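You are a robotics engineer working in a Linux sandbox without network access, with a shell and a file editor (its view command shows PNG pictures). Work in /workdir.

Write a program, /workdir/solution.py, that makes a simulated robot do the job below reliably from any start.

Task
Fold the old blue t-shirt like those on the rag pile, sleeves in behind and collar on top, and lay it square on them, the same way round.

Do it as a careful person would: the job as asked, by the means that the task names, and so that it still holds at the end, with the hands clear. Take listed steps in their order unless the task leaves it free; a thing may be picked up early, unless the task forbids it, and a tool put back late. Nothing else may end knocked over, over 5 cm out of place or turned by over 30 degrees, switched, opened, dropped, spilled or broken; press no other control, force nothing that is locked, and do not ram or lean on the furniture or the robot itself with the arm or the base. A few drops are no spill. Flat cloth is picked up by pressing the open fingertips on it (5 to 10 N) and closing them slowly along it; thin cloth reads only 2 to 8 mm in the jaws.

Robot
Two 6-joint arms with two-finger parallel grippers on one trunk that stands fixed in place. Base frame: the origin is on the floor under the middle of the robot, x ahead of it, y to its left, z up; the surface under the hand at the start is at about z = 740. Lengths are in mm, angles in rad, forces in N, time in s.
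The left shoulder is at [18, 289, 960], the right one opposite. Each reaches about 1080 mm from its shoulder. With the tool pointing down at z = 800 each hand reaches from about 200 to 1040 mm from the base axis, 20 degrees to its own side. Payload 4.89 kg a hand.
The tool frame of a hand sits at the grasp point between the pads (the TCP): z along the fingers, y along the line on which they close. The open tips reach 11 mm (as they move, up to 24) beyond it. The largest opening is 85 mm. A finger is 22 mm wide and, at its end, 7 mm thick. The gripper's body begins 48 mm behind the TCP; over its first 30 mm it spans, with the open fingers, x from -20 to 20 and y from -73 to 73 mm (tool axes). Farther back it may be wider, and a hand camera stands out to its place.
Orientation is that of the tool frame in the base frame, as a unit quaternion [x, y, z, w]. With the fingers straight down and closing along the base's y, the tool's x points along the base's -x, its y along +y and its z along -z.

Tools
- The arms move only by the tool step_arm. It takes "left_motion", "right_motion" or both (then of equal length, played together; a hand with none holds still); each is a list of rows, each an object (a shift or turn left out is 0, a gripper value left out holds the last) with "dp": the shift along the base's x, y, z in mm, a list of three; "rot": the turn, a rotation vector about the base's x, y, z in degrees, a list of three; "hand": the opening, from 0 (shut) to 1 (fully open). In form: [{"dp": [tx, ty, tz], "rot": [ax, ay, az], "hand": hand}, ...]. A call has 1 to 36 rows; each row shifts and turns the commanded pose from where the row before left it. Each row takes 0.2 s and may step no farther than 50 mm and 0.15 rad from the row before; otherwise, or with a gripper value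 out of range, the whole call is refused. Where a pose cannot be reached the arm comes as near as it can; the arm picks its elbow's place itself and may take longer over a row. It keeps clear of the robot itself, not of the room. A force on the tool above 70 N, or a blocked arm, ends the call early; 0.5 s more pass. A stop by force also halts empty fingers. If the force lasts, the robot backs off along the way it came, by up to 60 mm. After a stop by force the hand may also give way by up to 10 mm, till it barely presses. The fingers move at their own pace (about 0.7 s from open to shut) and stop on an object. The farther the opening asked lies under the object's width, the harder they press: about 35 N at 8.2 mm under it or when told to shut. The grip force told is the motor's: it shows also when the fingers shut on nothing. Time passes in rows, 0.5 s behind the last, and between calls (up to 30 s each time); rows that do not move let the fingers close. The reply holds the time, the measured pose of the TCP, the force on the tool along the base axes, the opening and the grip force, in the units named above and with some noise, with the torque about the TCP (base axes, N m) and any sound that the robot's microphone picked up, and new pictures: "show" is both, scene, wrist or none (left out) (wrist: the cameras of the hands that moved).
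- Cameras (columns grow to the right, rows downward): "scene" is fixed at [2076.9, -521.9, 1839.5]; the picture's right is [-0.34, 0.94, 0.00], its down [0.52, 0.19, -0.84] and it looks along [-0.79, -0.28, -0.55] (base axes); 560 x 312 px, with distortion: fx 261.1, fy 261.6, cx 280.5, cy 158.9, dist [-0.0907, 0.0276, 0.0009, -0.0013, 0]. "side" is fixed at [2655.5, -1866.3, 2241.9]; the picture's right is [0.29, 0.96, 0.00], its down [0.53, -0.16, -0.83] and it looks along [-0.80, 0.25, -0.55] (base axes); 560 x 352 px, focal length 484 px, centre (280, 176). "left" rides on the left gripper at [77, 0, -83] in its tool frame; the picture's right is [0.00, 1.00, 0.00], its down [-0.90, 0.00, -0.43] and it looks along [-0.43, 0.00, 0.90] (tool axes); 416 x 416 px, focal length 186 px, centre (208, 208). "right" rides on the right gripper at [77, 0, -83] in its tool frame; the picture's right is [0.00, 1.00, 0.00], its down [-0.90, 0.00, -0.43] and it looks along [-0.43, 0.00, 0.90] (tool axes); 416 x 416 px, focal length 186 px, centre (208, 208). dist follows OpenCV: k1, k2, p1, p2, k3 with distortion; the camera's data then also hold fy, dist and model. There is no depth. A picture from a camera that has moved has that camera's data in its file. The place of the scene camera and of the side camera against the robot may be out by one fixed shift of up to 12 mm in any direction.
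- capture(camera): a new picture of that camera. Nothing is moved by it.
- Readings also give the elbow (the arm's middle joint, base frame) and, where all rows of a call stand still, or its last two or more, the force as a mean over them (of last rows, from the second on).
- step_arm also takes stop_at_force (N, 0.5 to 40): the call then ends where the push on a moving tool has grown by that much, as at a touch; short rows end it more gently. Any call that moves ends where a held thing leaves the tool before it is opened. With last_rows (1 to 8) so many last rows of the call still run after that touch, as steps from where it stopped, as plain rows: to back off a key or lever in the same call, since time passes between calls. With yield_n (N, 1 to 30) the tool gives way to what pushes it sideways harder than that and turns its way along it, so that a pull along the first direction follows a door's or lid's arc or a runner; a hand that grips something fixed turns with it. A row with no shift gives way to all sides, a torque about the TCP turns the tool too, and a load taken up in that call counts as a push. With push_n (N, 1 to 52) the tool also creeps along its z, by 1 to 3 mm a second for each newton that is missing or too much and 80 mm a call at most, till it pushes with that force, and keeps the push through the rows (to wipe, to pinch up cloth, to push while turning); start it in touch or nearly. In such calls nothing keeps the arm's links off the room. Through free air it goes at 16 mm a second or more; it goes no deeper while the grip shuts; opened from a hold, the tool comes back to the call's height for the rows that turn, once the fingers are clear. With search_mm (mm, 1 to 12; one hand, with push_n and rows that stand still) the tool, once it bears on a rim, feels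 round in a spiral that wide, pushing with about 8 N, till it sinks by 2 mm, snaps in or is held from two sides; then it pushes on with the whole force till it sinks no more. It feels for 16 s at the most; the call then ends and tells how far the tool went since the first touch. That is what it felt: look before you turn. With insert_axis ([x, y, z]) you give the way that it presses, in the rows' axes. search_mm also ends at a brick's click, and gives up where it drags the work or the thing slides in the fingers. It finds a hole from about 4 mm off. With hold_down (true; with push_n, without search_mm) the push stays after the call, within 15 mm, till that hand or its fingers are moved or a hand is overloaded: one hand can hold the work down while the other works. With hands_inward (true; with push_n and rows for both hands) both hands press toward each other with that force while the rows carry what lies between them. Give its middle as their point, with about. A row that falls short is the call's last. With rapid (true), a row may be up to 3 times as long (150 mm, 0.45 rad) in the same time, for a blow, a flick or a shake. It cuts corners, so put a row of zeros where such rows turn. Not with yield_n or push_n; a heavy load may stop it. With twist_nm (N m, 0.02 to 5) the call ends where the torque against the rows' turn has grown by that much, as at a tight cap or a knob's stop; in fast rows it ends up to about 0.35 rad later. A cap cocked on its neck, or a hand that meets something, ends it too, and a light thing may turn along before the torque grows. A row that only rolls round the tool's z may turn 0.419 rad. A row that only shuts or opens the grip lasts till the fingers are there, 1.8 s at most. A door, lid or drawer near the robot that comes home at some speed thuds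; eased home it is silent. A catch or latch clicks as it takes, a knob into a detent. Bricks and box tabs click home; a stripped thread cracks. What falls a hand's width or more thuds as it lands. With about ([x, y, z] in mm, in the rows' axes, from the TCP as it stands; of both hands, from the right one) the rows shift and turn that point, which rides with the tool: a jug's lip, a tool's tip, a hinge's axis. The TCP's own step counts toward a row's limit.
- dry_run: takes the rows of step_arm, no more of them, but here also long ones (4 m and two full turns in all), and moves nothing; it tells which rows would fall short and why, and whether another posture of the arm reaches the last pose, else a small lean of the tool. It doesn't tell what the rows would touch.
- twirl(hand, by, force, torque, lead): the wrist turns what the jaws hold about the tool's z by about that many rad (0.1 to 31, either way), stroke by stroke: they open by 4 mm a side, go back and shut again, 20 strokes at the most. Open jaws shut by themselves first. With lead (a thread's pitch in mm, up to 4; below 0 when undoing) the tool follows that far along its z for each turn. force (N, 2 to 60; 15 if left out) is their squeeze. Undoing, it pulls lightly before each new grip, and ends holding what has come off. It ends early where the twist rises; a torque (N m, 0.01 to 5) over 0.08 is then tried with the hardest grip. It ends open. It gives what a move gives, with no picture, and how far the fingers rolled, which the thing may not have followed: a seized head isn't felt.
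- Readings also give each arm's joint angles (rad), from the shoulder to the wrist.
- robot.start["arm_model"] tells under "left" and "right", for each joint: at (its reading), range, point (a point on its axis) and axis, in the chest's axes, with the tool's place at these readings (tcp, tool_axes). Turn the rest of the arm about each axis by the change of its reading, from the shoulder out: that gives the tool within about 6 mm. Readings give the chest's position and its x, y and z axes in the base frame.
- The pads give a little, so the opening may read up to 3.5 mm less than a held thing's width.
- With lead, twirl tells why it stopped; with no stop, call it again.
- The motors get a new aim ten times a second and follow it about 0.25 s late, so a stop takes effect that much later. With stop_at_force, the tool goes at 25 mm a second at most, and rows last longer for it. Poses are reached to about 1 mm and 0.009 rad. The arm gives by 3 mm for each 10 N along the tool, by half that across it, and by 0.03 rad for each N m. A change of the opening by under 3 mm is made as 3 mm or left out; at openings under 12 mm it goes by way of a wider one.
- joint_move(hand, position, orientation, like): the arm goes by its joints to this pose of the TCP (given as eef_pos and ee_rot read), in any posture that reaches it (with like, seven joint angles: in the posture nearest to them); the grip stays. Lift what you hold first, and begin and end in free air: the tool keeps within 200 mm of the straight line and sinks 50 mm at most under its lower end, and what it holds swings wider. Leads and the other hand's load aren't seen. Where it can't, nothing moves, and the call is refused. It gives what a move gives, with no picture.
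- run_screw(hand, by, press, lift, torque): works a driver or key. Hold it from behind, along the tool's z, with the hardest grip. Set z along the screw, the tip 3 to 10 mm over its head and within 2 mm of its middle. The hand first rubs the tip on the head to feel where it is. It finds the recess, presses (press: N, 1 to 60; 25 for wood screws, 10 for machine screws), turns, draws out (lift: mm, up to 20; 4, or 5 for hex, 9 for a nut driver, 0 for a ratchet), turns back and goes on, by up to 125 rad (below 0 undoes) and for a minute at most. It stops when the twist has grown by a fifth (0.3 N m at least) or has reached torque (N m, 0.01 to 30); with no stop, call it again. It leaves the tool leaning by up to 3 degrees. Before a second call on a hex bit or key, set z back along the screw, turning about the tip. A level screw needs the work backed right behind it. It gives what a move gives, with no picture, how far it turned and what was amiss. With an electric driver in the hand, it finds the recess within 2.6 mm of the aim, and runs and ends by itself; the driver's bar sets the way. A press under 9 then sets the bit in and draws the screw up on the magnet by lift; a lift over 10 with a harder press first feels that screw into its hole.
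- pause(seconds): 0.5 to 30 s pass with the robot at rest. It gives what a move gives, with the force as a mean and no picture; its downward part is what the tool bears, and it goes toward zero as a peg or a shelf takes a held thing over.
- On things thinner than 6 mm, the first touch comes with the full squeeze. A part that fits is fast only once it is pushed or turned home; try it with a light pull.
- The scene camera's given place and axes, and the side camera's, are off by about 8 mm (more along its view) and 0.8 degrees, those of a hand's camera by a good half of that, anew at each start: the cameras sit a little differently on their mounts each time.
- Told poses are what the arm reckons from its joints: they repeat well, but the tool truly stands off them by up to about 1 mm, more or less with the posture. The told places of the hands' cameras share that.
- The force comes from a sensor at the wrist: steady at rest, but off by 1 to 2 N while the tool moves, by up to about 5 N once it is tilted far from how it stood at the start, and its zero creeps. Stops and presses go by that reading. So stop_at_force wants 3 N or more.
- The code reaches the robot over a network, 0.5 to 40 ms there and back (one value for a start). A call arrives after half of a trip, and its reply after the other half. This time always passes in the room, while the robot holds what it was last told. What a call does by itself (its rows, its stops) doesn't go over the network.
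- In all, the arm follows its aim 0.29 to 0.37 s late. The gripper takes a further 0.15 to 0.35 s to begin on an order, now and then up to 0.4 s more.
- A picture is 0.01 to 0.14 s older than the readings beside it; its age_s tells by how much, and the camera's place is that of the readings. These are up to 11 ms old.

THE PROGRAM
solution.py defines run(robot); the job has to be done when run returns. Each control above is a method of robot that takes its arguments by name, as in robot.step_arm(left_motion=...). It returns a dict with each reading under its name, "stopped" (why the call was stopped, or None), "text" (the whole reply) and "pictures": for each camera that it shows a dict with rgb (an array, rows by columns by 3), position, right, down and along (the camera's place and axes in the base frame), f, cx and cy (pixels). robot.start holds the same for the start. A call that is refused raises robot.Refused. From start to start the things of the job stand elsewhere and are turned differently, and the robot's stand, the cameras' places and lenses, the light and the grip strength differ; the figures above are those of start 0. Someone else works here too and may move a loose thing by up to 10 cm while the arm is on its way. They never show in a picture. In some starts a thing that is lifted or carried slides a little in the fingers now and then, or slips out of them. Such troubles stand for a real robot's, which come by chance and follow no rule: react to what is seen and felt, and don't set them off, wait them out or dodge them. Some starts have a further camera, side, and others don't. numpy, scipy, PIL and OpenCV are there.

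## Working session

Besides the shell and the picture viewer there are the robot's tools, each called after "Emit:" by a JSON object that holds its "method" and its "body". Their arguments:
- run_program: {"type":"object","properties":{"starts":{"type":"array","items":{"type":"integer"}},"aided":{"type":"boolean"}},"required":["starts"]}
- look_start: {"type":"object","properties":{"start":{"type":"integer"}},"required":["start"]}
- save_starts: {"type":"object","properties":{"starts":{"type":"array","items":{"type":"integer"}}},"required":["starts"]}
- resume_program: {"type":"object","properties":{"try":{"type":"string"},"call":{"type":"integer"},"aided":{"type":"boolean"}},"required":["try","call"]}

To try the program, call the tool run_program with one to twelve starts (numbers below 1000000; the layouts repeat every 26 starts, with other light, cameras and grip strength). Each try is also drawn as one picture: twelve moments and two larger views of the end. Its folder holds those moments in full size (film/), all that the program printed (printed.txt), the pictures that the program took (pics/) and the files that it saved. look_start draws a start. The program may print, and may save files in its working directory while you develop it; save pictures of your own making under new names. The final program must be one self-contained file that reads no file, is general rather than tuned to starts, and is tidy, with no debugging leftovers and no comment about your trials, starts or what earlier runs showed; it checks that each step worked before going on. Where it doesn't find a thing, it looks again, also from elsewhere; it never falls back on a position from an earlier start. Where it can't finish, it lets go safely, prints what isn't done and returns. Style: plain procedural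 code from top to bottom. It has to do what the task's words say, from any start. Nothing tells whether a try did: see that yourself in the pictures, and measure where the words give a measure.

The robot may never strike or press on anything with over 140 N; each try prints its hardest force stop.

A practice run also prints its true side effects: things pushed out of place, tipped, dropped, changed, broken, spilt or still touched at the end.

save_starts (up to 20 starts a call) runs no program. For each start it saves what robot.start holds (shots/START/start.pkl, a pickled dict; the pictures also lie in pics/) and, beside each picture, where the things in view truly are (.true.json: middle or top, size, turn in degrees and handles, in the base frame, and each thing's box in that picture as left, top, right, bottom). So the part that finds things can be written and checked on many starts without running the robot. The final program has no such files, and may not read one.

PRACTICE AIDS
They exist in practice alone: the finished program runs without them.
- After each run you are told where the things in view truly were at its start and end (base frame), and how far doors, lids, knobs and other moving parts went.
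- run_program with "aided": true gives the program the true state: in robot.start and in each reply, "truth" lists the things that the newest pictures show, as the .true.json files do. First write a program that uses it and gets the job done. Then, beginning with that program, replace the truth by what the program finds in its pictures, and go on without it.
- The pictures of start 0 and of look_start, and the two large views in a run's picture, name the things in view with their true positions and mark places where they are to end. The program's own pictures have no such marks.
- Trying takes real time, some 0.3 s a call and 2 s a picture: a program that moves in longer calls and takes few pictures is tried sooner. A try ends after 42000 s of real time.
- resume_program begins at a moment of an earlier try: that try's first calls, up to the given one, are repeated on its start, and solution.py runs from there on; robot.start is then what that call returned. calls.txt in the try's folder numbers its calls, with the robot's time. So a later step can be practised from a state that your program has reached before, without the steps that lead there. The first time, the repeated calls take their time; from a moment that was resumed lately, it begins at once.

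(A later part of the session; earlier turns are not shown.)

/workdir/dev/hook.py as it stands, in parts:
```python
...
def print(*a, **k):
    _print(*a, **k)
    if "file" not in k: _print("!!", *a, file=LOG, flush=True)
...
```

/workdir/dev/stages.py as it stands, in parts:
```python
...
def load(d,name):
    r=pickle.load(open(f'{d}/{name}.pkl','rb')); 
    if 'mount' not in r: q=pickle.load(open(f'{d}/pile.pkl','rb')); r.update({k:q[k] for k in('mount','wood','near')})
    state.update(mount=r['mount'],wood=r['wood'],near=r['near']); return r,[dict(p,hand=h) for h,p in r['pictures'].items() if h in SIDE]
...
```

```bash
cd /workdir && sed -n 1,420p dev/p2.py
```

```text
def find_sleeves(line):
    """Indices of the two sleeve tips: square corners with a cuff on one side and a long edge that leads to the other."""
    back, ahead = np.roll(line, 50, 0) - line, np.roll(line, -50, 0) - line
    angle = (bearing(back.T) - bearing(ahead.T)) % 360
    corners = np.flatnonzero((angle == ndimage.minimum_filter1d(angle, 61, mode="wrap")) & (np.abs(angle - 95) < 25))
    runs = {(i, way): straight_run(line, i, way) for i in corners for way in (1, -1)}

    def fault(i, way):
        return abs(angle[i] - 95) / 12 + abs(runs[i, -way] - 128) / 25 + max(0, 135 - runs[i, way]) / 20

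    pairs = [(fault(a, 1) + fault(b, -1), a, b) for a in corners for b in corners if 280 < (b - a) % len(line) < 680]
    return min(pairs)[1:] if pairs and min(pairs)[0] < 4.5 else None


def pale_rectangle(pic, z):
    """Middle, one axis and sizes of the pale patch that is most like a folded shirt, if the picture shows all of it."""
    warm, light, seen = bench_map([pic], z)
    pale = (light > 0.35) & (warm < -0.08) & (warm > -0.6) & seen & (map_xy()[..., 0] > state["near"])
    labels, n = ndimage.label(ndimage.binary_opening(ndimage.binary_closing(pale, iterations=2), iterations=3))
    for k in 1 + np.argsort(-np.bincount(labels.ravel())[1:])[:3]:
        patch = ndimage.binary_fill_holes(labels == k)
        if patch.sum() * CELL ** 2 > 170 ** 2 and seen[ndimage.binary_dilation(patch, iterations=2)].all():
            line = outline(patch)
            middle, size, angle = cv2.minAreaRect(line.astype(np.float32))
            if max(size) < 320:
                return np.array(middle), heading(angle), line
    return None


def collar_axis(pics, z, middle, axis):
    """Of a folded shirt's four sides, the one with seams near its middle."""
    lights = [tones(top_view(pic, z)[0])[1] for pic in pics]
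    seams = np.sqrt(np.prod([cv2.GaussianBlur(np.maximum(cv2.GaussianBlur(light, (0, 0), 3) - cv2.GaussianBlur(light, (0, 0), 0.8), 0) ** 2,
                                              (0, 0), 2) for light in lights], axis=0))
    patch = np.mgrid[45:90:2, -50:50:2].reshape(2, -1).T
    ways = [axis, -axis, across(axis), -across(axis)]
    score = [ndimage.map_coordinates(seams, ((to_base((middle, w), patch) - MAP_AT) / CELL).T, order=1).mean() for w in ways]
    state["collar"] = np.round(np.sort(score)[::-1] / max(score), 2)
    return ways[np.argmax(score)]


def square_up(line, frame):
    """The frame in the middle of the near end of a folded shirt's outline, and its length and width."""
    for _ in range(2):
        u, v = to_frame(frame, line).T
        t = (u - u.min()) / np.ptp(u)
        body = (t > 0.2) & (t < 0.9)
        mid = (v.max() + v.min()) / 2
        left, right = [np.polyfit(u[body & side], v[body & side], 1) for side in (v > mid, v < mid)]
        width = np.polyval(left - right, (u.min() + u.max()) / 2)
        centre = (left + right) / 2
        frame = to_base(frame, [u.min(), np.polyval(centre, u.min())]), unit(frame[1] + centre[0] * across(frame[1]))
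    return frame, np.ptp(u), width


def follow(frame, old, new):
    """The frame, shifted and turned with those parts of the old outline that are found again in the new one."""
    model, tree, fits = to_frame(frame, old[::6]), cKDTree(new), []
    for fit in (frame, (frame[0] + new.mean(0) - old.mean(0), frame[1])):
        for reach in np.linspace(25, 7, 30):
            gap, nearest = tree.query(to_base(fit, model))
            good = gap <= max(reach, np.percentile(gap, 40))
            a, b = model[good], new[nearest[good]]
            axis = heading(np.angle(np.vdot((a - a.mean(0)) @ [1, 1j], (b - b.mean(0)) @ [1, 1j]), deg=True))
            fit = b.mean(0) - to_base((0, axis), a.mean(0)), axis
        fits.append((np.minimum(gap, 10).mean(), fit))
    return min(fits, key=lambda f: f[0])[1]


# ---------------------------------------------------------------- arms

class Trouble(Exception):
    """A step did not go as it should."""


def pose(xy, z, yaw, lean=(0, 0)):
    return np.array([*xy, z, yaw, *lean], float)


def turn_of(p):
    return Rot.from_rotvec([p[5], -p[4], 0], degrees=True) * Rot.from_euler("z", p[3], degrees=True) * DOWN


def pointing(p):
    return turn_of(p).apply([0, 0, 1])


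def shifted(p, by):
    return p + np.r_[by, 0, 0, 0]


def resting_on(p, level, gap):
    """The pose, raised or lowered till the lowest corner of its fingertips is at that level."""
    sideways, closing = np.abs(turn_of(p).as_matrix()[2, :2])
    return shifted(p, [0, 0, level - p[2] + 11 * sideways + (gap / 2 + 7) * closing - 13 * (gap / 85) ** 2])


def pose_now(hand):
    turn = Rot.from_quat(state["reply"][hand + "_ee_rot"])
    axis = turn.apply([0, 0, 1])
    lean = np.degrees(np.arctan2(np.hypot(*axis[:2]), -axis[2])) * heading(bearing(axis))
    jaws = (turn_of(pose((0, 0), 0, 0, lean)) * DOWN).inv().apply(turn.apply([0, 1, 0]))
    return np.array([*(state["reply"][hand + "_eef_pos"] + TIP * axis), bearing(-across(jaws)), *lean])


def yaw_for(direction, near):
    """The yaw nearest to near at which the jaws close along direction."""
    return (bearing(direction) - near) % 180 - 90 + near


def arm_base(hand):
    return np.array([60.0, 420.0 * SIDE[hand], 960.0])


def slack(hand, p):
    """By how much the pose lies inside the arm's reach, in mm."""
    axis = pointing(p)
    wrist = p[:3] - (TIP + 242) * axis - arm_base(hand)
    radius = max(np.hypot(*wrist[:2]), 135)
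    ahead = heading(bearing(wrist) + SIDE[hand] * np.degrees(np.arcsin(134 / radius)))
    joint = wrist - 100 * unit(np.cross(axis, [*across(ahead), 0]))
    return min(808 - np.hypot(joint[:2] @ ahead, joint[2]), radius - 272)


def in_reach(hand, p):
    """The pose, leant along the arm as little as its reach demands."""
    outward = unit(p[:2] - arm_base(hand)[:2])
    options = [p + np.r_[0, 0, 0, 0, outward * a] for a in sorted(range(-40, 60, 2), key=abs)]
    return max(options, key=lambda q: min(slack(hand, q), 0))


def step_arms(robot, rows, **options):
    """Play rows for one hand or both; gives the hand cameras' pictures, if any were asked for."""
    try:
        reply = state["reply"] = robot.step_arm(**{hand + "_motion": r for hand, r in rows.items()}, **options)
    except robot.Refused as refusal:
        raise Trouble(f"a move was refused: {refusal}")
    return [dict(p, hand=hand) for hand, p in reply["pictures"].items() if hand in SIDE]


def rows_along(way):
    return [{"dp": (b[:3] - a[:3] - TIP * (pointing(b) - pointing(a))).tolist(),
             "rot": (turn_of(b) * turn_of(a).inv()).as_rotvec(degrees=True).tolist()} for a, b in zip(way, way[1:])]


def move(robot, paths, grip=None, step=45, show="none"):
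    """Lead the hands through their lists of poses, in step with each other; grip gives openings in mm."""
    rows, at = {hand: [] for hand in paths}, {hand: pose_now(hand) for hand in paths}
    for goals in zip(*paths.values()):
        change = np.array(goals) - list(at.values())
        n = int(max(np.linalg.norm(change[:, :3], axis=1).max() / step, np.linalg.norm(change[:, 3:], axis=1).max() / 7.2)) + 1
        for hand, goal in zip(paths, goals):
            rows[hand] += rows_along(np.linspace(at[hand], goal, n + 1))
            at[hand] = goal
    for hand, gap in (grip or {}).items():
        rows[hand][0]["hand"] = gap / 85
    total = len(next(iter(rows.values())))
    for k in range(0, total, 36):
        pics = step_arms(robot, {hand: r[k:k + 36] for hand, r in rows.items()}, show=show if k + 36 >= total else "none")
        if state["reply"]["stopped"]:
            raise Trouble(f"a move was stopped: {state['reply']['stopped']}")
    for hand, goal in at.items():
        if np.linalg.norm(pose_now(hand)[:3] - goal[:3]) > 10:
            raise Trouble(f"the {hand} hand did not get to {goal.round()}")
    return pics


def resting(hand):
    return pose((500, 440 * SIDE[hand]), 980, -45 * SIDE[hand])


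def go_over(robot, goals, grip, show="none"):
    """Go to poses above the bench; a hand that has none gets out of the way."""
    paths = {hand: [goals.get(hand, resting(hand))] for hand in SIDE}
    return move(robot, paths, {hand: grip.get(hand, 85) for hand in SIDE}, show=show)


# ---------------------------------------------------------------- looking

def survey(robot):
    """Look the bench over, learn its wood and near edge, and calibrate the hand cameras."""
    pics = [dict(p, hand=hand) for hand, p in robot.start["pictures"].items() if hand in SIDE]
    for x, y, z, yaw in ((480, 260, 1140, 0), (600, 330, 1020, 50), (620, 125, 1110, 90)):
        pics += go_over(robot, {hand: pose((x, y * side), z, -yaw * side) for hand, side in SIDE.items()}, {}, "wrist")
    learn_wood(pics[-4:])
    calibrate(pics)
    state["near"] = near_edge(pics) + 4
    return pics


def look_at_shirt(robot):
    """Bring the shirt's outline and frame up to date; where a look doesn't show all of it, the hands look from elsewhere."""
    y = shirt["line"][:, 1].mean()
    for y_next in (0, -250, 250, 0, None):
        y = np.clip(y, -360, 360)
        pics = go_over(robot, {hand: in_reach(hand, pose((620, y + 110 * side), 1110, -90 * side)) for hand, side in SIDE.items()},
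                       {}, "wrist")
        mask, seen = blue_mask(pics, shirt["level"])
        found = mask.sum() * CELL ** 2 > 150 ** 2
        if found and seen[ndimage.binary_dilation(mask, iterations=2)].all():
            line = outline(mask)
            shirt.update(frame=follow(shirt["frame"], shirt["line"], line), line=line)
            return
        y = map_xy()[mask][:, 1].mean() if found else y_next
    raise Trouble("the blue shirt was not found")


def look_at_pile(robot, guess):
    """The pile's top shirt, from two pictures: its frame (middle, way to the collar), outline and height."""
    for offset in ((0, 0), (0, -120), (0, 120), (150, 0), (-150, 0)):
        spots = [guess + offset + [dx, 60] for dx in (-70, 70)]
        pics = [p for spot in spots for p in go_over(robot, {"right": in_reach("right", pose(spot, 1120, 90))}, {}, "wrist")
                if p["hand"] == "right"]
        low, high = [[pale_rectangle(p, BENCH + h) for p in pics] for h in (30, 70)]
        if all(found is not None for found in low + high):
            a, b = low[0][0] - low[1][0], high[0][0] - high[1][0]
            z = BENCH + 30 + 40 * a @ (a - b) / np.sum((a - b) ** 2)
            found = pale_rectangle(pics[1], z)
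            if found is not None:
                middle, axis, line = found
                near_end, length, _ = square_up(line, (middle, collar_axis(pics, z, middle, axis)))
                return {"frame": (to_base(near_end, [length / 2, 0]), near_end[1]), "line": line, "top": z + 10}
    raise Trouble("the rag pile was not found")


# ---------------------------------------------------------------- taking hold of cloth

def edge_grip(point, normal, bite, yaw_near, lean=0, tilt=(0, 0)):
    """A grip on the cloth's edge: one finger on the bench just outside it, the other on the cloth, bite inside it.

    The hand may lean sideways for reach. For many layers it is tilted, so that the outer finger still meets the bench.
    """
    return {"point": np.array(point), "normal": normal, "bite": bite, "yaw": yaw_for(normal, yaw_near), "lean": lean, "tilt": tilt}


def opening(grip):
    return grip["bite"] + 7


def grip_pose(grip, height=0, shut=0):
    """The open hand over its grip, or the partly shut hand on it."""
    gap, tilt = opening(grip) * (1 - shut), np.interp(shut, [0, 1], grip["tilt"]) * (1 - height / 120)
    middle = grip["point"] - grip["normal"] * (grip["bite"] - gap / 2)
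    p = pose(middle, 0, grip["yaw"], grip["lean"] * heading(grip["yaw"]) - tilt * grip["normal"])
    return shifted(resting_on(p, BENCH + 3, gap), -height * pointing(p))


def shutting(grip):
    """Rows that bring the outer finger along the bench to the inner one; the fingers are told first, as they are late."""
    rows = [{}] + rows_along([grip_pose(grip, 0, shut) for shut in np.linspace(0, 0.85, 6)]) + [{}]
    return [dict(row, hand=opening(grip) / 85 * max(0, 1 - 0.17 * k)) for k, row in enumerate(rows, 1)]


def lean_to_reach(hand, grip):
    options = [dict(grip, lean=grip["lean"] + a) for a in sorted(range(-36, 37, 2), key=abs)]
    return max(options, key=lambda g: min(0, *[slack(hand, grip_pose(g, height)) for height in (0, 45, 120)]))


def close_outline(pic):
    """Those points of the shirt's outline that a close picture shows, if it still lies as it did."""
    mask, seen = blue_mask([pic], shirt["level"])
    if mask.any():
        line = outline(mask)
        line = line[ndimage.binary_erosion(seen, iterations=3)[tuple(((line - MAP_AT) / CELL).round().astype(int).T)]]
        state["moved"] = np.percentile(cKDTree(shirt["line"]).query(line)[0], [50, 70, 90]) if len(line) else None
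        print("   close", pic["hand"], len(line), state["moved"], file=LOG)
        if len(line) > 40 and np.percentile(cKDTree(shirt["line"]).query(line)[0], 70) < 14:
            return line
    raise Trouble("the shirt is not where it was")


def on_edge(line, grip):
    """The grip, moved along its normal onto the outline."""
    out, side = to_frame((grip["point"], grip["normal"]), line).T
    near = (np.abs(side) < 11) & (np.abs(out) < 22)
    if near.sum() < 12:
        raise Trouble("the shirt's edge is not where it was")
    return dict(grip, point=grip["point"] + np.percentile(out[near], 70) * grip["normal"])


def on_hem_corner(line, grip):
    """The grip, moved onto the side seam next to the hem's corner, however that lies."""
    along = shirt["frame"][1]
    near = line[np.linalg.norm(line - grip["point"], axis=1) < 110]
    if len(near) < 60:
        raise Trouble("the hem's corner is not where it was")
    diagonal = unit(along + grip["normal"])
    corner = near[near @ diagonal > (near @ diagonal).max() - 1.5].mean(0) + 1.5 * diagonal
    rays = line[np.abs(np.linalg.norm(line - corner, axis=1) - 50) < 5] - corner
    if np.linalg.norm(corner - grip["point"]) > 100 or not len(rays):
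        raise Trouble("the hem's corner is not where it was")
    seam = unit(rays[rays @ along < np.min(rays @ along) + 12].mean(0))
    normal = across(seam) * np.sign(across(seam) @ grip["normal"])
    return on_edge(line, dict(grip, point=corner + 17 * seam, normal=normal, yaw=yaw_for(normal, grip["yaw"])))


def holds(hand):
    return state["reply"][hand + "_finger_gap"] > 0.7


def take(robot, grips, find=on_edge):
    """Look closely at the grips, press the fingertips down there and shut the outer finger onto the inner one."""
    grips = {hand: lean_to_reach(hand, g) for hand, g in grips.items()}
    pics = go_over(robot, {hand: grip_pose(g, 120) for hand, g in grips.items()}, {h: opening(g) for h, g in grips.items()}, "wrist")
    for pic in pics:
        if pic["hand"] in grips:
            grips[pic["hand"]] = lean_to_reach(pic["hand"], find(close_outline(pic), grips[pic["hand"]]))
    move(robot, {hand: [grip_pose(g, 45), grip_pose(g)] for hand, g in grips.items()}, step=30)
    step_arms(robot, {hand: [{}, {}, {}] for hand in grips}, push_n=7, show=P["show"])
    step_arms(robot, {hand: shutting(g) for hand, g in grips.items()}, show=P["show"])
    if not all(map(holds, grips)):
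        raise Trouble("the fingers shut on nothing")
    return grips


def carry(robot, paths, legs):
    """Carry the cloth along the paths, leg by leg as (last pose, step); where a leg fails, bring it back."""
    paths = {hand: [shifted(pose_now(hand), [0, 0, 10])] + path for hand, path in paths.items()}
    done = 0
    for last, step in legs:
        try:
            move(robot, {hand: path[done + 1:last + 1] for hand, path in paths.items()}, dict.fromkeys(paths, 0), step, P["show"])
            if not all(map(holds, paths)):
                raise Trouble("the shirt slipped out of the fingers")
        except Trouble:
            if any(map(holds, paths)):
                move(robot, {hand: path[done::-1] for hand, path in paths.items()}, step=step)
            raise
        done = last


def withdraw(robot):
    step_arms(robot, {hand: [{"hand": 0.5}] + [{"dp": [0, 0, 30]}] * 4 for hand in SIDE})


def let_go(robot, ways, gap=30, sweep=0, level=None):
    """Open, stroke the cloth's edge out flat along the given ways, and draw the fingers back."""
    step_arms(robot, {hand: [{"hand": gap / 85}] for hand in ways}, show=P["show"])
    paths = {}
    for hand, way in ways.items():
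        stroke = [in_reach(hand, shifted(pose_now(hand), [*(way * sweep * t), 0])) for t in (0.3, 1)]
        if level is not None:
            stroke = [resting_on(p, level, gap) for p in stroke]
        back = shifted(stroke[-1], -40 * pointing(stroke[-1]))
        paths[hand] = stroke + [in_reach(hand, p) for p in (back, shifted(back, [0, 0, 70]))]
    move(robot, paths, step=22, show=P["show"])


def fold_path(hand, grip, point, normal, height, lean):
    """Poses that lay the gripped edge over onto a point, to face along normal there, with the cloth hanging slack."""
    start = pose_now(hand)
    way = point - normal * grip["bite"] - start[:2]
    turn = yaw_for(normal, start[3]) - start[3]
    return [in_reach(hand, start + [*(way * on), np.linalg.norm(way) * up + height * t, turn * t, *(-unit(way) * lean * (t - 0.25) / 0.75)])
            for t, on, up in ((0.25, 0.21, 0.285), (0.5, 0.5, 0.5), (0.75, 0.785, 0.285), (1, 1, 0))]


# ---------------------------------------------------------------- the job

P = dict(tip_bite=24, hem_bite=20, side_lean=25, side_sweep=20, half=100, low=13, show="wrist",
         half_bite=40, half_tilt=(6, 6), apart=8, half_lean=30, half_sweep=60, half_gap=26, half_short=22, end_bite=47, end_tilt=(13, 26), end_apart=2, end_level=20, end_sweep=60, end_gap=26, end_low=16, end_drag=30,
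         end_lean=0, spread_bite=30)


def choose_place(pile):
    """Where to spread the shirt: on the bench, clear of the pile, and with its hem as near to both arms as may be."""
    shape, tree = ring(shirt_shape(), 15), cKDTree(pile["line"])
    best = None
    for x in range(int(max(400, state["near"] + 18)), 560, 10):
        for y in range(20, 260, 8):
            for turn in range(0, -15, -2):
                frame = np.array([x, y], float), heading(turn)
                pts = to_base(frame, shape)
                hem = to_base(frame, [HEM[0], 0])
                cost = hem[0] + 0.6 * abs(hem[1]) + 0.1 * y + 1.5 * abs(turn)
                if (best is None or cost < best[0]) and pts[:, 0].min() > state["near"] + 12 and tree.query(pts)[0].min() > 32 \
                        and not (np.abs(to_frame(pile["frame"], pts)).max(1) < 100).any() \
                        and all(slack(hand, laying_path(frame, hand)[-1]) > 0 for hand in SIDE):
                    best = cost, frame
    if best is None:
        raise Trouble("there is no room to spread the shirt")
    return best[1]


def laying_path(frame, hand):
    """From high over the hem's place down to the shoulder's, drawing the hanging shirt toward the robot."""
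    side = SIDE[hand]
    return [pose(to_base(frame, [u, 180 * side]), BENCH + h, bearing(frame[1]) - 90 * side, frame[1] * lean)
            for u, h, lean in ((477, 458, 45), (503, 425, 50), (278, 175, 50), (128, 45, 50), (78, 15, 50))]


def lies_flat(place):
    model = ring(shirt_shape(), 6)
    gap = cKDTree(shirt["line"]).query(to_base(shirt["frame"], model))[0]
    print("   flat?", gap[np.abs(model[:, 1]) < 180].max().round(), gap.max().round(), file=LOG)
    return gap[np.abs(model[:, 1]) < 180].max() < 26 and gap.max() < 60 and shirt["frame"][1] @ place[1] > 0.9


def spread(robot, place):
    """Lift the shirt by the upper edges of its sleeves and lay it down on its front."""
    line = shirt["line"]
    tips = find_sleeves(line)
    if tips is None:
        raise Trouble("the sleeves were not found")
    grips = []
    for tip, way in zip(tips, (1, -1)):
        i = tip + way * 110
        normal = -across(unit(line[(i + 20) % len(line)] - line[(i - 20) % len(line)]))
        grips.append((line[i % len(line)], normal))
    grips.sort(key=lambda g: -g[0][1])
    take(robot, {hand: edge_grip(*g, P["spread_bite"], -90 * side) for (hand, side), g in zip(SIDE.items(), grips)})
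    paths = {}
    for hand, side in SIDE.items():
        raised = pose(to_base(place, [250, 160 * side]), BENCH + 290, bearing(place[1]) - 90 * side)
        paths[hand] = [shifted(pose_now(hand), [0, 0, 45])] + [in_reach(hand, p) for p in [raised] + laying_path(place, hand)]
    carry(robot, paths, ((3, 40), (7, 35)))
    let_go(robot, dict.fromkeys(SIDE, -place[1]), 34)
    shirt.update(frame=place, line=to_base(place, ring(shirt_shape())))
```

```bash
cd /workdir && sed -n 420,1000p dev/p2.py; cat dev/hook.py dev/var.py
```

```text
    shirt.update(frame=place, line=to_base(place, ring(shirt_shape())))


def side_of(hand):
    """The outline as (along, outward) on that hand's side."""
    return to_frame(shirt["frame"], shirt["line"]) * [1, SIDE[hand]]


def fold_in(robot, hand, point, normal, bite, goal, find=on_edge):
    """Take the shirt's edge at a point and lay it where the goal is mirrored in the line of the fold; all as (along, outward)."""
    frame, flip = shirt["frame"], np.array([1, SIDE[hand]])
    grip = take(robot, {hand: edge_grip(to_base(frame, point * flip), to_base((0, frame[1]), normal * flip), bite, 0)}, find)[hand]
    path = fold_path(hand, grip, to_base(frame, [goal[0], 2 * P["half"] + 6 - goal[1]] * flip),
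                     to_base((0, frame[1]), normal * flip * [1, -1]), P["low"], P["side_lean"])
    carry(robot, {hand: path}, ((4, 30),))
    let_go(robot, {hand: -SIDE[hand] * across(frame[1])}, 28, P["side_sweep"])


def sleeve_is_in(hand):
    along, out = side_of(hand).T
    print("   sleeve?", out[along < 200].max().round(), file=LOG)
    return out[along < 200].max() < 175


def fold_sleeve(robot, hand):
    edge, normal = side_of(hand), unit([-0.2, 1])
    edge = edge[edge[:, 0] < 230]
    tip = edge[edge @ normal > (edge @ normal).max() - 2].mean(0)
    fold_in(robot, hand, tip, normal, P["tip_bite"], tip + 4 * normal)


def flank_is_in(hand):
    along, out = side_of(hand).T
    print("   flank?", [int(out[np.abs(along - u) < 25].max()) for u in range(50, 470, 50)], file=LOG)
    return out[along > 300].max() < 135


def fold_flank(robot, hand):
    fold_in(robot, hand, HEM - [35, 0], np.array([0, 1]), P["hem_bite"], HEM - [17, 0], on_hem_corner)


def end_grips(frame, u, way, bite, tilt, apart):
    """Grips on an end of the folded shirt, near its corners, with the wrists leaning apart."""
    return {hand: edge_grip(to_base(frame, [u, 76 * side]), way * frame[1], bite, -90 * side, apart, tilt) for hand, side in SIDE.items()}


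def is_halved():
    return np.ptp(to_frame(shirt["frame"], shirt["line"])[:, 0]) < 290


def fold_half(robot):
    """Fold the hem onto the collar."""
    frame, length, width = square_up(shirt["line"], shirt["frame"])
    note("strip", frame, length, width)
    grips = take(robot, end_grips(frame, length - 8, 1, P["half_bite"], P["half_tilt"], P["apart"]))
    carry(robot, {hand: fold_path(hand, grips[hand], to_base(frame, [P["half_short"], 76 * side]), -frame[1], 20, P["half_lean"])
                  for hand, side in SIDE.items()}, ((2, 35), (4, 35)))
    let_go(robot, dict.fromkeys(SIDE, -frame[1]), P["half_gap"], P["half_sweep"])
    shirt.update(frame=frame, line=to_base(frame, ring(np.array([[0, 1], [0, -1], [1, -1], [1, 1]]) * [length / 2, width / 2])))


def is_on(pile):
    return np.linalg.norm(shirt["line"].mean(0) - pile["frame"][0]) < 120


def turn_onto_pile(robot, pile):
    """Lift the folded shirt by its open end and draw it over the pile, so that it comes to lie collar up."""
    frame, length, width = square_up(shirt["line"], shirt["frame"])
    note("packet", frame, length, width)
    pile.update(look_at_pile(robot, pile["frame"][0]))
    note("pile2", pile["frame"], pile["top"], state["collar"])
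    take(robot, end_grips(frame, 8, -1, P["end_bite"], P["end_tilt"], P["end_apart"]))
    bite = P["end_bite"] + 6
    hang, end, top = length - bite, length / 2 - bite + 3, pile["top"]
    paths = {}
    for hand, side in SIDE.items():
        def at(where, u, z, lean=0):
            return in_reach(hand, pose(to_base(where, [u, 76 * side]), z, bearing(where[1]) - 90 * side,
                                       -P["end_apart"] * side * across(where[1]) - lean * where[1]))
        first = -length / 2 - P["end_drag"]
        paths[hand] = [at(frame, bite + 0.4 * hang, BENCH + 0.55 * hang), at(frame, bite + 0.7 * hang, top + hang + 25),
                       at(pile["frame"], first, top + hang + 25), at(pile["frame"], first, top + hang - 20),
                       at(pile["frame"], first + 0.4 * hang, top + 0.75 * hang),
                       at(pile["frame"], end - 0.25 * hang, top + 0.3 * hang, P["end_lean"] / 2),
                       resting_on(at(pile["frame"], end, top, P["end_lean"]), top + P["end_low"], 6)]
    carry(robot, paths, ((2, 35), (4, 35), (7, 28)))
    let_go(robot, dict.fromkeys(SIDE, pile["frame"][1]), P["end_gap"], P["end_sweep"], top + P["end_level"])
    shirt.update(frame=pile["frame"], line=pile["line"], level=top + 12)


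def work(robot, what, is_done, step, *args):
    """Take a step and look at the shirt again, till that part of the job is done."""
    for _ in range(3):
        if is_done(*args):
            return
        try:
            step(robot, *args)
        except Trouble as trouble:
            print(f"While {what}: {trouble}.")
            withdraw(robot)
        look_at_shirt(robot)
    if not is_done(*args):
        raise Trouble(f"{what} did not work")


def do_job(robot):
    survey(robot)
    pile = look_at_pile(robot, np.array([580.0, -370.0]))
    place = choose_place(pile)
    note("pile", pile["frame"], pile["top"], state["collar"], "near", state["near"], "place", place)
    shirt.update(frame=place, line=to_base(place, ring(shirt_shape())), level=BENCH + 4)
    look_at_shirt(robot)
    work(robot, "spreading the shirt", lies_flat, spread, place)
    note("flat", shirt["frame"])
    for hand in SIDE:
        work(robot, f"folding the {hand} sleeve in", sleeve_is_in, fold_sleeve, hand)
        work(robot, f"folding the {hand} side in", flank_is_in, fold_flank, hand)
    work(robot, "folding the shirt in half", is_halved, fold_half)
    work(robot, "laying the shirt on the pile", is_on, turn_onto_pile, pile)
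    note("final", to_frame(pile["frame"], shirt["line"]).min(0), to_frame(pile["frame"], shirt["line"]).max(0), N[-1].get("truth", [0])[0])


def run(robot):
    state.update(reply=robot.start, mount={hand: np.zeros(6) for hand in SIDE}, wood={}, near=0)
    try:
        do_job(robot)
    except Trouble as trouble:
        print(f"The shirt is not folded and on the pile: {trouble}.")
        withdraw(robot)


# ================================================================ development only
import os, re, time, pickle, traceback, sys
np.set_printoptions(precision=1, suppress=True, linewidth=250)
START = int(re.search(r"start(\d+)", os.getcwd()).group(1)) if "start" in os.getcwd() else 0
LOG = open("log.txt", "w") if "runs" in os.getcwd() else sys.stdout
T0 = time.time(); N = [0]
import builtins; _print = builtins.print
def print(*a, **k):
    _print(*a, **k)
    if "file" not in k: _print("!!", *a, file=LOG, flush=True)
def note(tag, *a):
    print("##", tag, *[np.round(x, 2) if isinstance(x, float) else (x[0].round(1), round(float(bearing(x[1])), 1)) if isinstance(x, tuple) else x for x in a], file=LOG, flush=True)
    pickle.dump(dict(N[-1], mount=state["mount"], wood=state["wood"], near=state["near"]), open(tag + ".pkl", "wb"))
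class Spy:
    def __init__(self, r): self.r = r; self.start = r.start; self.Refused = r.Refused
    def __getattr__(self, k): return getattr(self.r, k)
    def step_arm(self, **k):
        r = self.r.step_arm(**k); N[0] += 1
        who = [f.name for f in traceback.extract_stack() if f.name not in ("step_arm", "step_arms", "move", "go_over", "<module>", "<listcomp>", "fold_in")][-2:]
        extra = [l[:170] for l in r["text"].split("\n") if l.strip() and not l.startswith(("clock", "left_", "right_", "chest", "left joints", "right joints", "truth"))]
        print(N[0], "/".join(who), f"t={r['clock']:.1f} real={time.time() - T0:.0f}", *[f"{h[0]}{np.round(r[h + '_eef_pos']).astype(int).tolist()} F{r[h + '_force'][2]} gap{r[h + '_finger_gap']} g{r[h + '_grip_force']:.0f}" for h in SIDE if h + "_motion" in k], r["stopped"] or "", *extra, file=LOG, flush=True)
        if r["pictures"]:
            N[1:] = [r]; pickle.dump(r, open(f"c{N[0]:03d}.pkl", "wb"))
        return r
_run = run
def run(robot):
    P.update(variant(START))
    print(P, file=LOG)
    try: _run(Spy(robot))
    except Exception as e:
        traceback.print_exc(file=LOG); LOG.flush(); print("FAILED", e)
def variant(s): return {}
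```

```bash
cd /workdir && cat dev/t6.py; echo ------; cat dev/t7.py; echo -----; cat runs/018_start46/log.txt | cut -c1-220 | head -120; ls shots/0 shots/0/pics
```

```text
exec(open('/workdir/dev/p1.py').read()+open('/workdir/dev/p2.py').read())
import json,glob
for y in (0,40,80):
  for lean in (8,20,35,45):
    out=[]
    for tilt in (0,3,6,10):
        best=0
        for x in range(800,1050,2):
            if all(slack(h,pose((x-15,y+76*s),745,0,(-tilt,-s*lean)))>0 for h,s in SIDE.items()): best=x
        out.append(best)
    print(y,lean,out)
------
exec(open('/workdir/dev/p1.py').read()+open('/workdir/dev/p2.py').read())
import json,glob
for s in range(26):
    th={}
    for f in glob.glob(f'/workdir/shots/{s}/pics/*.true.json'):
        for t in json.load(open(f))['things']: th[t['name']]=t
    tops=[t for n,t in th.items() if n.startswith('folded')]; w=max(tops,key=lambda t:t['centre'][2])
    fr=(np.array(w['centre'][:2]),heading(w['yaw']+90)); sg=th.get('cardboard sign')
    out=[]
    for u,z in((-152,1020),(75,820),(125,825)):
        p=in_reach('left',pose(to_base(fr,[u,76]),z,0,-8*across(fr[1])))
        # least sideways-only lean
        sl=[a for a in range(8,70) if slack('left',pose(to_base(fr,[u,76]),z,0,-a*across(fr[1])))>0]
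        out.append((to_frame((0,fr[1]),p[4:]).round().astype(int).tolist(),int(slack('left',p)),sl[0] if sl else None))
    print(s,w['name'][7:12],fr[0],round(bearing(fr[1])),out,'sign',to_frame(fr,sg['centre'][:2]).round() if sg else None)
-----
{'tip_bite': 24, 'hem_bite': 20, 'side_lean': 25, 'side_sweep': 20, 'half': 100, 'low': 13, 'show': 'wrist', 'half_bite': 40, 'half_tilt': (6, 6), 'apart': 8, 'half_lean': 30, 'half_sweep': 60, 'half_gap': 26, 'half_shor
1 do_job/survey t=1.8 real=3 l[480, 260, 1164] F0.2 gap85.1 g0 r[480, -260, 1164] F-0.6 gap85.1 g0 
2 do_job/survey t=3.9 real=6 l[600, 331, 1044] F0.5 gap85.1 g0 r[600, -330, 1044] F0.2 gap85.1 g0 
3 do_job/survey t=5.7 real=8 l[619, 124, 1134] F0.3 gap85.1 g0 r[620, -124, 1134] F-1.0 gap85.1 g0 
4 do_job/look_at_pile t=9.3 real=13 l[499, 441, 1004] F0.9 gap85.1 g0 r[510, -310, 1144] F-0.6 gap85.1 g0 
5 do_job/look_at_pile t=10.8 real=15 l[501, 439, 1004] F0.2 gap85.1 g0 r[650, -310, 1144] F0.1 gap85.1 g0 
## pile (array([ 618.4, -330.9]), -3.9) 797.06 [1.  0.2 0.1 0.1] near 434.0 place (array([462., 100.]), -12.0)
6 do_job/look_at_shirt t=13.5 real=18 l[620, 160, 1134] F0.4 gap85.1 g0 r[620, -60, 1134] F-0.8 gap85.1 g0 
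   flat? 240.0 240.0
7 spread/take t=15.9 real=21 l[713, 76, 885] F0.7 gap36.8 g0 r[793, -87, 885] F-0.4 gap36.8 g0 
   close right 408 [ 1.   6.1 12.8]
   close left 494 [ 0.6  1.6 70.1]
8 spread/take t=17.7 real=28 l[714, 78, 765] F8.0 gap37.1 g1 r[794, -88, 765] F1.5 gap36.8 g1 
9 spread/take t=18.9 real=40 l[714, 78, 765] F6.9 gap37.1 g0 r[794, -88, 764] F5.7 gap36.8 g1 
10 spread/take t=22.3 real=97 l[704, 65, 766] F5.6 gap3.5 g41 r[778, -89, 766] F4.8 gap3.2 g41 
11 spread/carry t=27.0 real=255 l[949, 180, 1214] F-2.0 gap3.2 g41 r[874, -172, 1213] F-0.6 gap3.2 g41 
12 spread/carry t=31.6 real=407 l[558, 264, 770] F-2.2 gap3.2 g41 r[482, -88, 770] F-0.2 gap3.2 g41 
13 spread/let_go t=33.0 real=431 l[558, 264, 771] F0.3 gap34.4 g0 r[483, -88, 771] F2.1 gap33.9 g0 
14 spread/let_go t=35.3 real=446 l[528, 270, 865] F-1.8 gap34.4 g0 r[453, -82, 865] F-0.8 gap33.9 g0 
15 work/look_at_shirt t=37.7 real=449 l[621, 161, 1135] F0.0 gap85.1 g0 r[620, -59, 1134] F0.0 gap85.1 g0 
   flat? 18.0 18.0
## flat (array([460.3,  97.9]), -12.8)
   sleeve? 272.0
16 fold_sleeve/take t=41.0 real=454 l[628, 330, 885] F0.1 gap30.7 g0 r[500, -441, 1004] F-0.1 gap85.1 g0 
   close left 318 [0.7 1.  1.4]
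17 fold_sleeve/take t=42.8 real=459 l[628, 330, 766] F1.4 gap30.7 g0 
18 fold_sleeve/take t=44.0 real=473 l[628, 330, 766] F7.1 gap30.7 g0 
19 fold_sleeve/take t=46.2 real=504 l[628, 316, 766] F5.8 gap2.9 g8 
20 fold_sleeve/carry t=50.1 real=556 l[558, 18, 775] F-0.3 gap2.9 g8 
21 fold_sleeve/let_go t=51.6 real=571 l[559, 18, 775] F-0.5 gap27.5 g0 
22 fold_sleeve/let_go t=53.8 real=580 l[550, -18, 882] F-0.4 gap27.5 g0 
23 work/look_at_shirt t=56.4 real=584 l[620, 156, 1135] F-0.2 gap85.1 g0 r[620, -64, 1134] F-0.2 gap85.1 g0 
   sleeve? 105.0
   flank? [104, 105, 103, 103, 106, 109, 116, 162, 171]
24 fold_flank/take t=59.5 real=589 l[922, 164, 885] F-0.1 gap26.9 g0 r[501, -440, 1004] F-0.3 gap85.1 g0 
   close left 469 [1.9 3.4 4.2]
25 fold_flank/take t=61.6 real=596 l[908, 162, 768] F1.8 gap26.9 g0 
26 fold_flank/take t=62.8 real=610 l[909, 162, 767] F6.2 gap26.9 g0 
27 fold_flank/take t=65.2 real=647 l[912, 152, 768] F5.4 gap1.9 g41 
28 fold_flank/carry t=67.6 real=683 l[913, 41, 776] F-0.7 gap1.9 g41 
29 fold_flank/let_go t=69.1 real=699 l[912, 42, 776] F-0.6 gap28.0 g0 
30 fold_flank/let_go t=71.3 real=713 l[895, 10, 882] F-0.9 gap28.0 g0 
31 work/look_at_shirt t=75.2 real=721 l[621, 113, 1135] F0.3 gap84.8 g0 r[619, -109, 1134] F0.1 gap85.1 g0 
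   flank? [104, 105, 103, 105, 107, 107, 107, 107, 105]
   sleeve? 271.0
32 fold_sleeve/take t=80.0 real=727 l[499, 440, 1003] F0.4 gap85.1 g0 r[518, -183, 886] F0.4 gap31.2 g0 
   close right 317 [1.6 2.4 3.7]
33 fold_sleeve/take t=81.7 real=735 r[518, -183, 766] F2.7 gap31.2 g0 
34 fold_sleeve/take t=82.9 real=750 r[519, -183, 765] F6.2 gap31.2 g0 
35 fold_sleeve/take t=85.3 real=793 r[523, -171, 766] F6.0 gap1.9 g41 
36 fold_sleeve/carry t=89.1 real=843 r[591, 124, 775] F0.3 gap1.9 g40 
37 fold_sleeve/let_go t=90.3 real=857 r[591, 124, 775] F0.6 gap28.0 g0 
38 fold_sleeve/let_go t=92.6 real=870 r[599, 159, 881] F-0.6 gap28.0 g0 
39 work/look_at_shirt t=96.8 real=878 l[620, 104, 1134] F0.4 gap84.8 g0 r[621, -114, 1135] F0.2 gap85.1 g0 
   sleeve? 106.0
   flank? [103, 104, 106, 105, 111, 119, 149, 171, 171]
40 fold_flank/take t=101.5 real=886 l[501, 440, 1005] F0.5 gap84.8 g0 r[851, -162, 886] F0.1 gap26.9 g0 
   close right 472 [1.2 2.5 3.4]
41 fold_flank/take t=103.2 real=893 r[830, -156, 767] F3.9 gap26.9 g0 
42 fold_flank/take t=104.4 real=907 r[831, -155, 766] F7.2 gap26.9 g1 
43 fold_flank/take t=106.8 real=940 r[837, -146, 767] F6.1 gap2.9 g10 
44 fold_flank/carry t=109.0 real=968 r[890, -51, 777] F0.1 gap2.9 g10 
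45 fold_flank/let_go t=110.2 real=981 r[891, -51, 777] F0.3 gap27.5 g0 
46 fold_flank/let_go t=112.5 real=1001 r[888, -24, 885] F-0.6 gap27.5 g0 
47 work/look_at_shirt t=116.9 real=1006 l[620, 144, 1134] F0.3 gap85.1 g0 r[620, -76, 1134] F0.0 gap85.1 g0 
   flank? [103, 104, 106, 106, 108, 109, 109, 109, 107]
## strip (array([464. ,  97.7]), -12.8) 489.75 210.82
48 fold_half/take t=119.8 real=1012 l[934, 147, 877] F0.6 gap47.2 g0 r[896, -100, 883] F0.1 gap47.2 g0  left hand out of reach, approached as far as the arm can: row 10 (row 10: joint 3 at its end (1 is at the shoulder);
!! While folding the shirt in half: the left hand did not get to [ 949.  134.  845. -103.   -8.  -33.].
49 work/withdraw t=121.5 real=1015 l[933, 147, 898] F0.9 gap43.2 g0 r[896, -100, 914] F0.3 gap42.4 g0  left hand out of reach, approached as far as the arm can: row 2 (row 2: joint 3 at its end (1 is at the shoulder); sh
50 work/look_at_shirt t=125.0 real=1019 l[622, 152, 1132] F0.6 gap85.1 g0 r[621, -69, 1133] F0.0 gap85.1 g0 
## strip (array([463.6,  97.8]), -12.8) 490.18 211.0
51 fold_half/take t=129.0 real=1024 l[935, 147, 878] F1.1 gap47.2 g0 r[896, -100, 884] F-0.1 gap47.2 g0  left hand out of reach, approached as far as the arm can: row 10 (row 10: joint 3 at its end (1 is at the shoulder)
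!! While folding the shirt in half: the left hand did not get to [ 949.  134.  845. -103.   -8.  -33.].
52 work/withdraw t=130.8 real=1026 l[933, 148, 898] F0.8 gap42.4 g0 r[895, -100, 915] F-0.4 gap43.2 g0  left hand out of reach, approached as far as the arm can: row 2 (row 2: joint 3 at its end (1 is at the shoulder); s
53 work/look_at_shirt t=134.2 real=1031 l[620, 152, 1134] F0.3 gap85.1 g0 r[621, -66, 1133] F0.2 gap85.1 g0 
## strip (array([464.8,  97.3]), -12.8) 488.39 210.44
54 fold_half/take t=138.0 real=1038 l[935, 148, 876] F0.4 gap47.2 g0 r[896, -100, 884] F-0.1 gap47.2 g0  left hand out of reach, approached as far as the arm can: row 10 (row 10: joint 3 at its end (1 is at the shoulder)
!! While folding the shirt in half: the left hand did not get to [ 949.  134.  845. -103.   -8.  -33.].
55 work/withdraw t=139.6 real=1041 l[933, 148, 897] F0.8 gap42.4 g0 r[895, -100, 914] F0.0 gap42.4 g0  left hand out of reach, approached as far as the arm can: row 2 (row 2: joint 3 at its end (1 is at the shoulder); sh
56 work/look_at_shirt t=143.0 real=1046 l[620, 153, 1134] F0.4 gap85.1 g0 r[620, -68, 1133] F-0.1 gap85.1 g0 
!! The shirt is not folded and on the pile: folding the shirt in half did not work.
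57 run/withdraw t=146.4 real=1050 l[619, 152, 1255] F0.3 gap43.2 g0 r[621, -68, 1253] F-0.4 gap43.2 g0 
shots/0:
pics
start.pkl

shots/0/pics:
000_left.json
000_left.png
000_left.true.json
000_right.json
000_right.png
000_right.true.json
000_scene.json
000_scene.png
000_scene.true.json
000_side.json
000_side.png
000_side.true.json
```

```bash
cd /workdir && python3 - <<'E'
import json,glob
for s in range(26):
    f=sorted(glob.glob(f'shots/{s}/pics/*scene.true.json'))
    t=json.load(open(f[0]))
    if s==0: print(json.dumps(t)[:2500])
E
cat dev/stages.py; cat dev/fin.py; cat dev/rs.py
```

```text
{"time_s": 0.0, "things": [{"name": "blue t-shirt", "centre": [459.0, -32.0, 753.0], "corners": [[311.0, -29.0, 744.0], [572.0, -177.0, 742.0], [644.0, 6.0, 754.0], [482.0, 199.0, 743.0]], "top_z": 791.0, "own_corners": [[409.0, 99.0, 742.0], [415.0, -74.0, 741.0], [581.0, -168.0, 741.0], [494.0, 194.0, 742.0]], "lies_open": 0.44, "neck": [606.0, 17.0, 758.0], "box": [406, 167, 464, 201]}, {"name": "folded white t-shirt", "centre": [599.0, -401.0, 792.0], "size": [215.0, 244.0, 21.0], "yaw": -88.0, "tilt": 0, "foot_top_z": [781.0, 802.0], "box": [355, 165, 389, 192]}, {"name": "folded green t-shirt", "centre": [606.0, -405.0, 771.0], "size": [215.0, 244.0, 21.0], "yaw": -87.0, "tilt": 0, "foot_top_z": [759.0, 783.0], "box": [355, 168, 388, 195]}, {"name": "folded grey t-shirt", "centre": [609.0, -401.0, 750.0], "size": [215.0, 244.0, 21.0], "yaw": -90.0, "tilt": 0, "foot_top_z": [738.0, 762.0], "box": [355, 184, 387, 198]}, {"name": "cardboard sign", "centre": [816.0, -435.0, 772.0], "size": [160.0, 66.0, 65.0], "yaw": -90.0, "tilt": 0, "foot_top_z": [740.0, 805.0]}]}
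import sys; sys.path.insert(0,'/workdir/dev')
from t5 import *
from sheet import rundirs
def load(d,name):
    r=pickle.load(open(f'{d}/{name}.pkl','rb')); 
    if 'mount' not in r: q=pickle.load(open(f'{d}/pile.pkl','rb')); r.update({k:q[k] for k in('mount','wood','near')})
    state.update(mount=r['mount'],wood=r['wood'],near=r['near']); return r,[dict(p,hand=h) for h,p in r['pictures'].items() if h in SIDE]
def view(pics,z,frame,u0,u1,v0,v1,res):
    xy=to_base(frame,np.moveaxis(np.mgrid[u0:u1:res,v0:v1:res],0,-1)); out=np.zeros((*xy.shape[:2],3),'u1'); near=np.full(xy.shape[:2],np.inf)
    for p in pics:
        u,v=np.moveaxis(to_pixel(p,xy,z).clip(-9,9999).astype('f4'),-1,0); seen=(u>0)&(u<415)&(v>0)&(v<232); a=np.linalg.norm(xy-p['position'][:2],axis=-1); b=seen&(a<near)
        im=cv2.remap(p['rgb'],u,v,cv2.INTER_CUBIC).astype('f4')*115/np.exp(state['wood'][p['hand']][1]+0.25); out[b]=im.clip(0,255)[b]; near[b]=a[b]
    return out
def tr(r): return {t['name']:t for t in (r['truth']['things'] if isinstance(r['truth'],dict) else r['truth'])} if 'truth' in r else {}
if __name__=='__main__':
    rows=[]; res=float(sys.argv[2]) if len(sys.argv)>2 else 1.5
    for d in rundirs(sys.argv[1]):
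        if len(sys.argv)>3 and d.split('start')[-1] not in sys.argv[3].split(','): continue
        row=[]; H=len(np.arange(-30,510,res))
        for name,z,box in(('flat',743,(-30,510,-290,290)),('strip',748,(-30,510,-170,170)),('packet',755,(-30,510,-170,170)),('final',815,(-270,270,-190,190))):
            try:
                r,pics=load(d,name); l=[x for x in open(d+'/log.txt') if x.startswith('## '+('pile' if name=='final' else 'flat'))][0]
                import re; n=[float(x) for x in re.findall(r'-?\d+\.?\d*',l)]; fr=(np.array(n[:2]),heading(n[2])); im=view(pics,z,fr,*box,res)
                u0,v0=box[0],box[2]; hw=(122,107) if name=='final' else None
                if hw: cv2.rectangle(im,(int((-hw[1]-v0)/res),int((-hw[0]-u0)/res)),(int((hw[1]-v0)/res),int((hw[0]-u0)/res)),(255,80,80),1)
                cv2.putText(im,f"top{tr(r).get('blue t-shirt',{}).get('top_z','')}",(3,H-5),0,0.45,(255,255,0),1)
            except (FileNotFoundError,IndexError): im=np.zeros((H,len(np.arange(box[2],box[3],res)),3),'u1')
            row.append(im)
        im=np.hstack(row); cv2.putText(im,d.split('start')[-1],(3,13),0,0.5,(255,255,0),1); rows.append(im)
    sheet(rows,2 if len(rows)>3 else 1)
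import sys,re; sys.path.insert(0,'/workdir/dev')
from stages import *
from sheet import sheet
# fin.py res cols run:start ... : both hand views of the end, in the pile's true frame
res=float(sys.argv[1]); ims=[]
for a in sys.argv[3:]:
    ds=rundirs(a) if ':' not in a else ['/workdir/runs/%s_start%s'%tuple(a.split(':'))]
    for d in ds:
        try: r,pics=load(d,'final')
        except FileNotFoundError: continue
        t=tr(r); w=t.get('folded white t-shirt')
        if w: fr=(np.array(w['centre'][:2]),heading(w['yaw']+90))
        else:
            l=[x for x in open(d+'/log.txt') if x.startswith('## pile')][0]; n=[float(x) for x in re.findall(r'-?\d+\.?\d*',l)]; fr=(np.array(n[:2]),heading(n[2]))
        im=view(pics,818,fr,-165,165,-150,150,res)
        cv2.rectangle(im,(int((150-107.5)/res),int((165-122)/res)),(int((150+107.5)/res),int((165+122)/res)),(255,80,80),1)
        cv2.putText(im,d.split('/')[-1]+f" top{t.get('blue t-shirt',{}).get('top_z','')}",(3,13),0,0.45,(255,255,0),1); ims.append(im)
sheet(ims,int(sys.argv[2]))
# rs.py run start name expfile : solution.py that resumes with the calibration of that try
import sys,pickle,subprocess
run,s,name,exp=sys.argv[1:5]
r=pickle.load(open(f'/workdir/runs/{run}_start{s}/{name}.pkl','rb'))
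src=''.join(open(f'/workdir/dev/{f}.py').read() for f in('p1','p2','hook'))
src+=f"""
def variant(s): return {{}}
def resume(robot):
    state.update(reply=robot.start, near={float(r['near'])}, mount={{h: np.array(v) for h, v in { {h:v.tolist() for h,v in r['mount'].items()} }.items()}}, wood={{h: np.array(v, np.float32) for h, v in { {h:v.tolist() for h,v in r['wood'].items()} }.items()}})
    N[1:] = [robot.start]
    return [dict(p, hand=h) for h, p in robot.start["pictures"].items() if h in SIDE]
"""+open(exp).read()
compile(src,'s','exec'); open('/workdir/solution.py','w').write(src)
```

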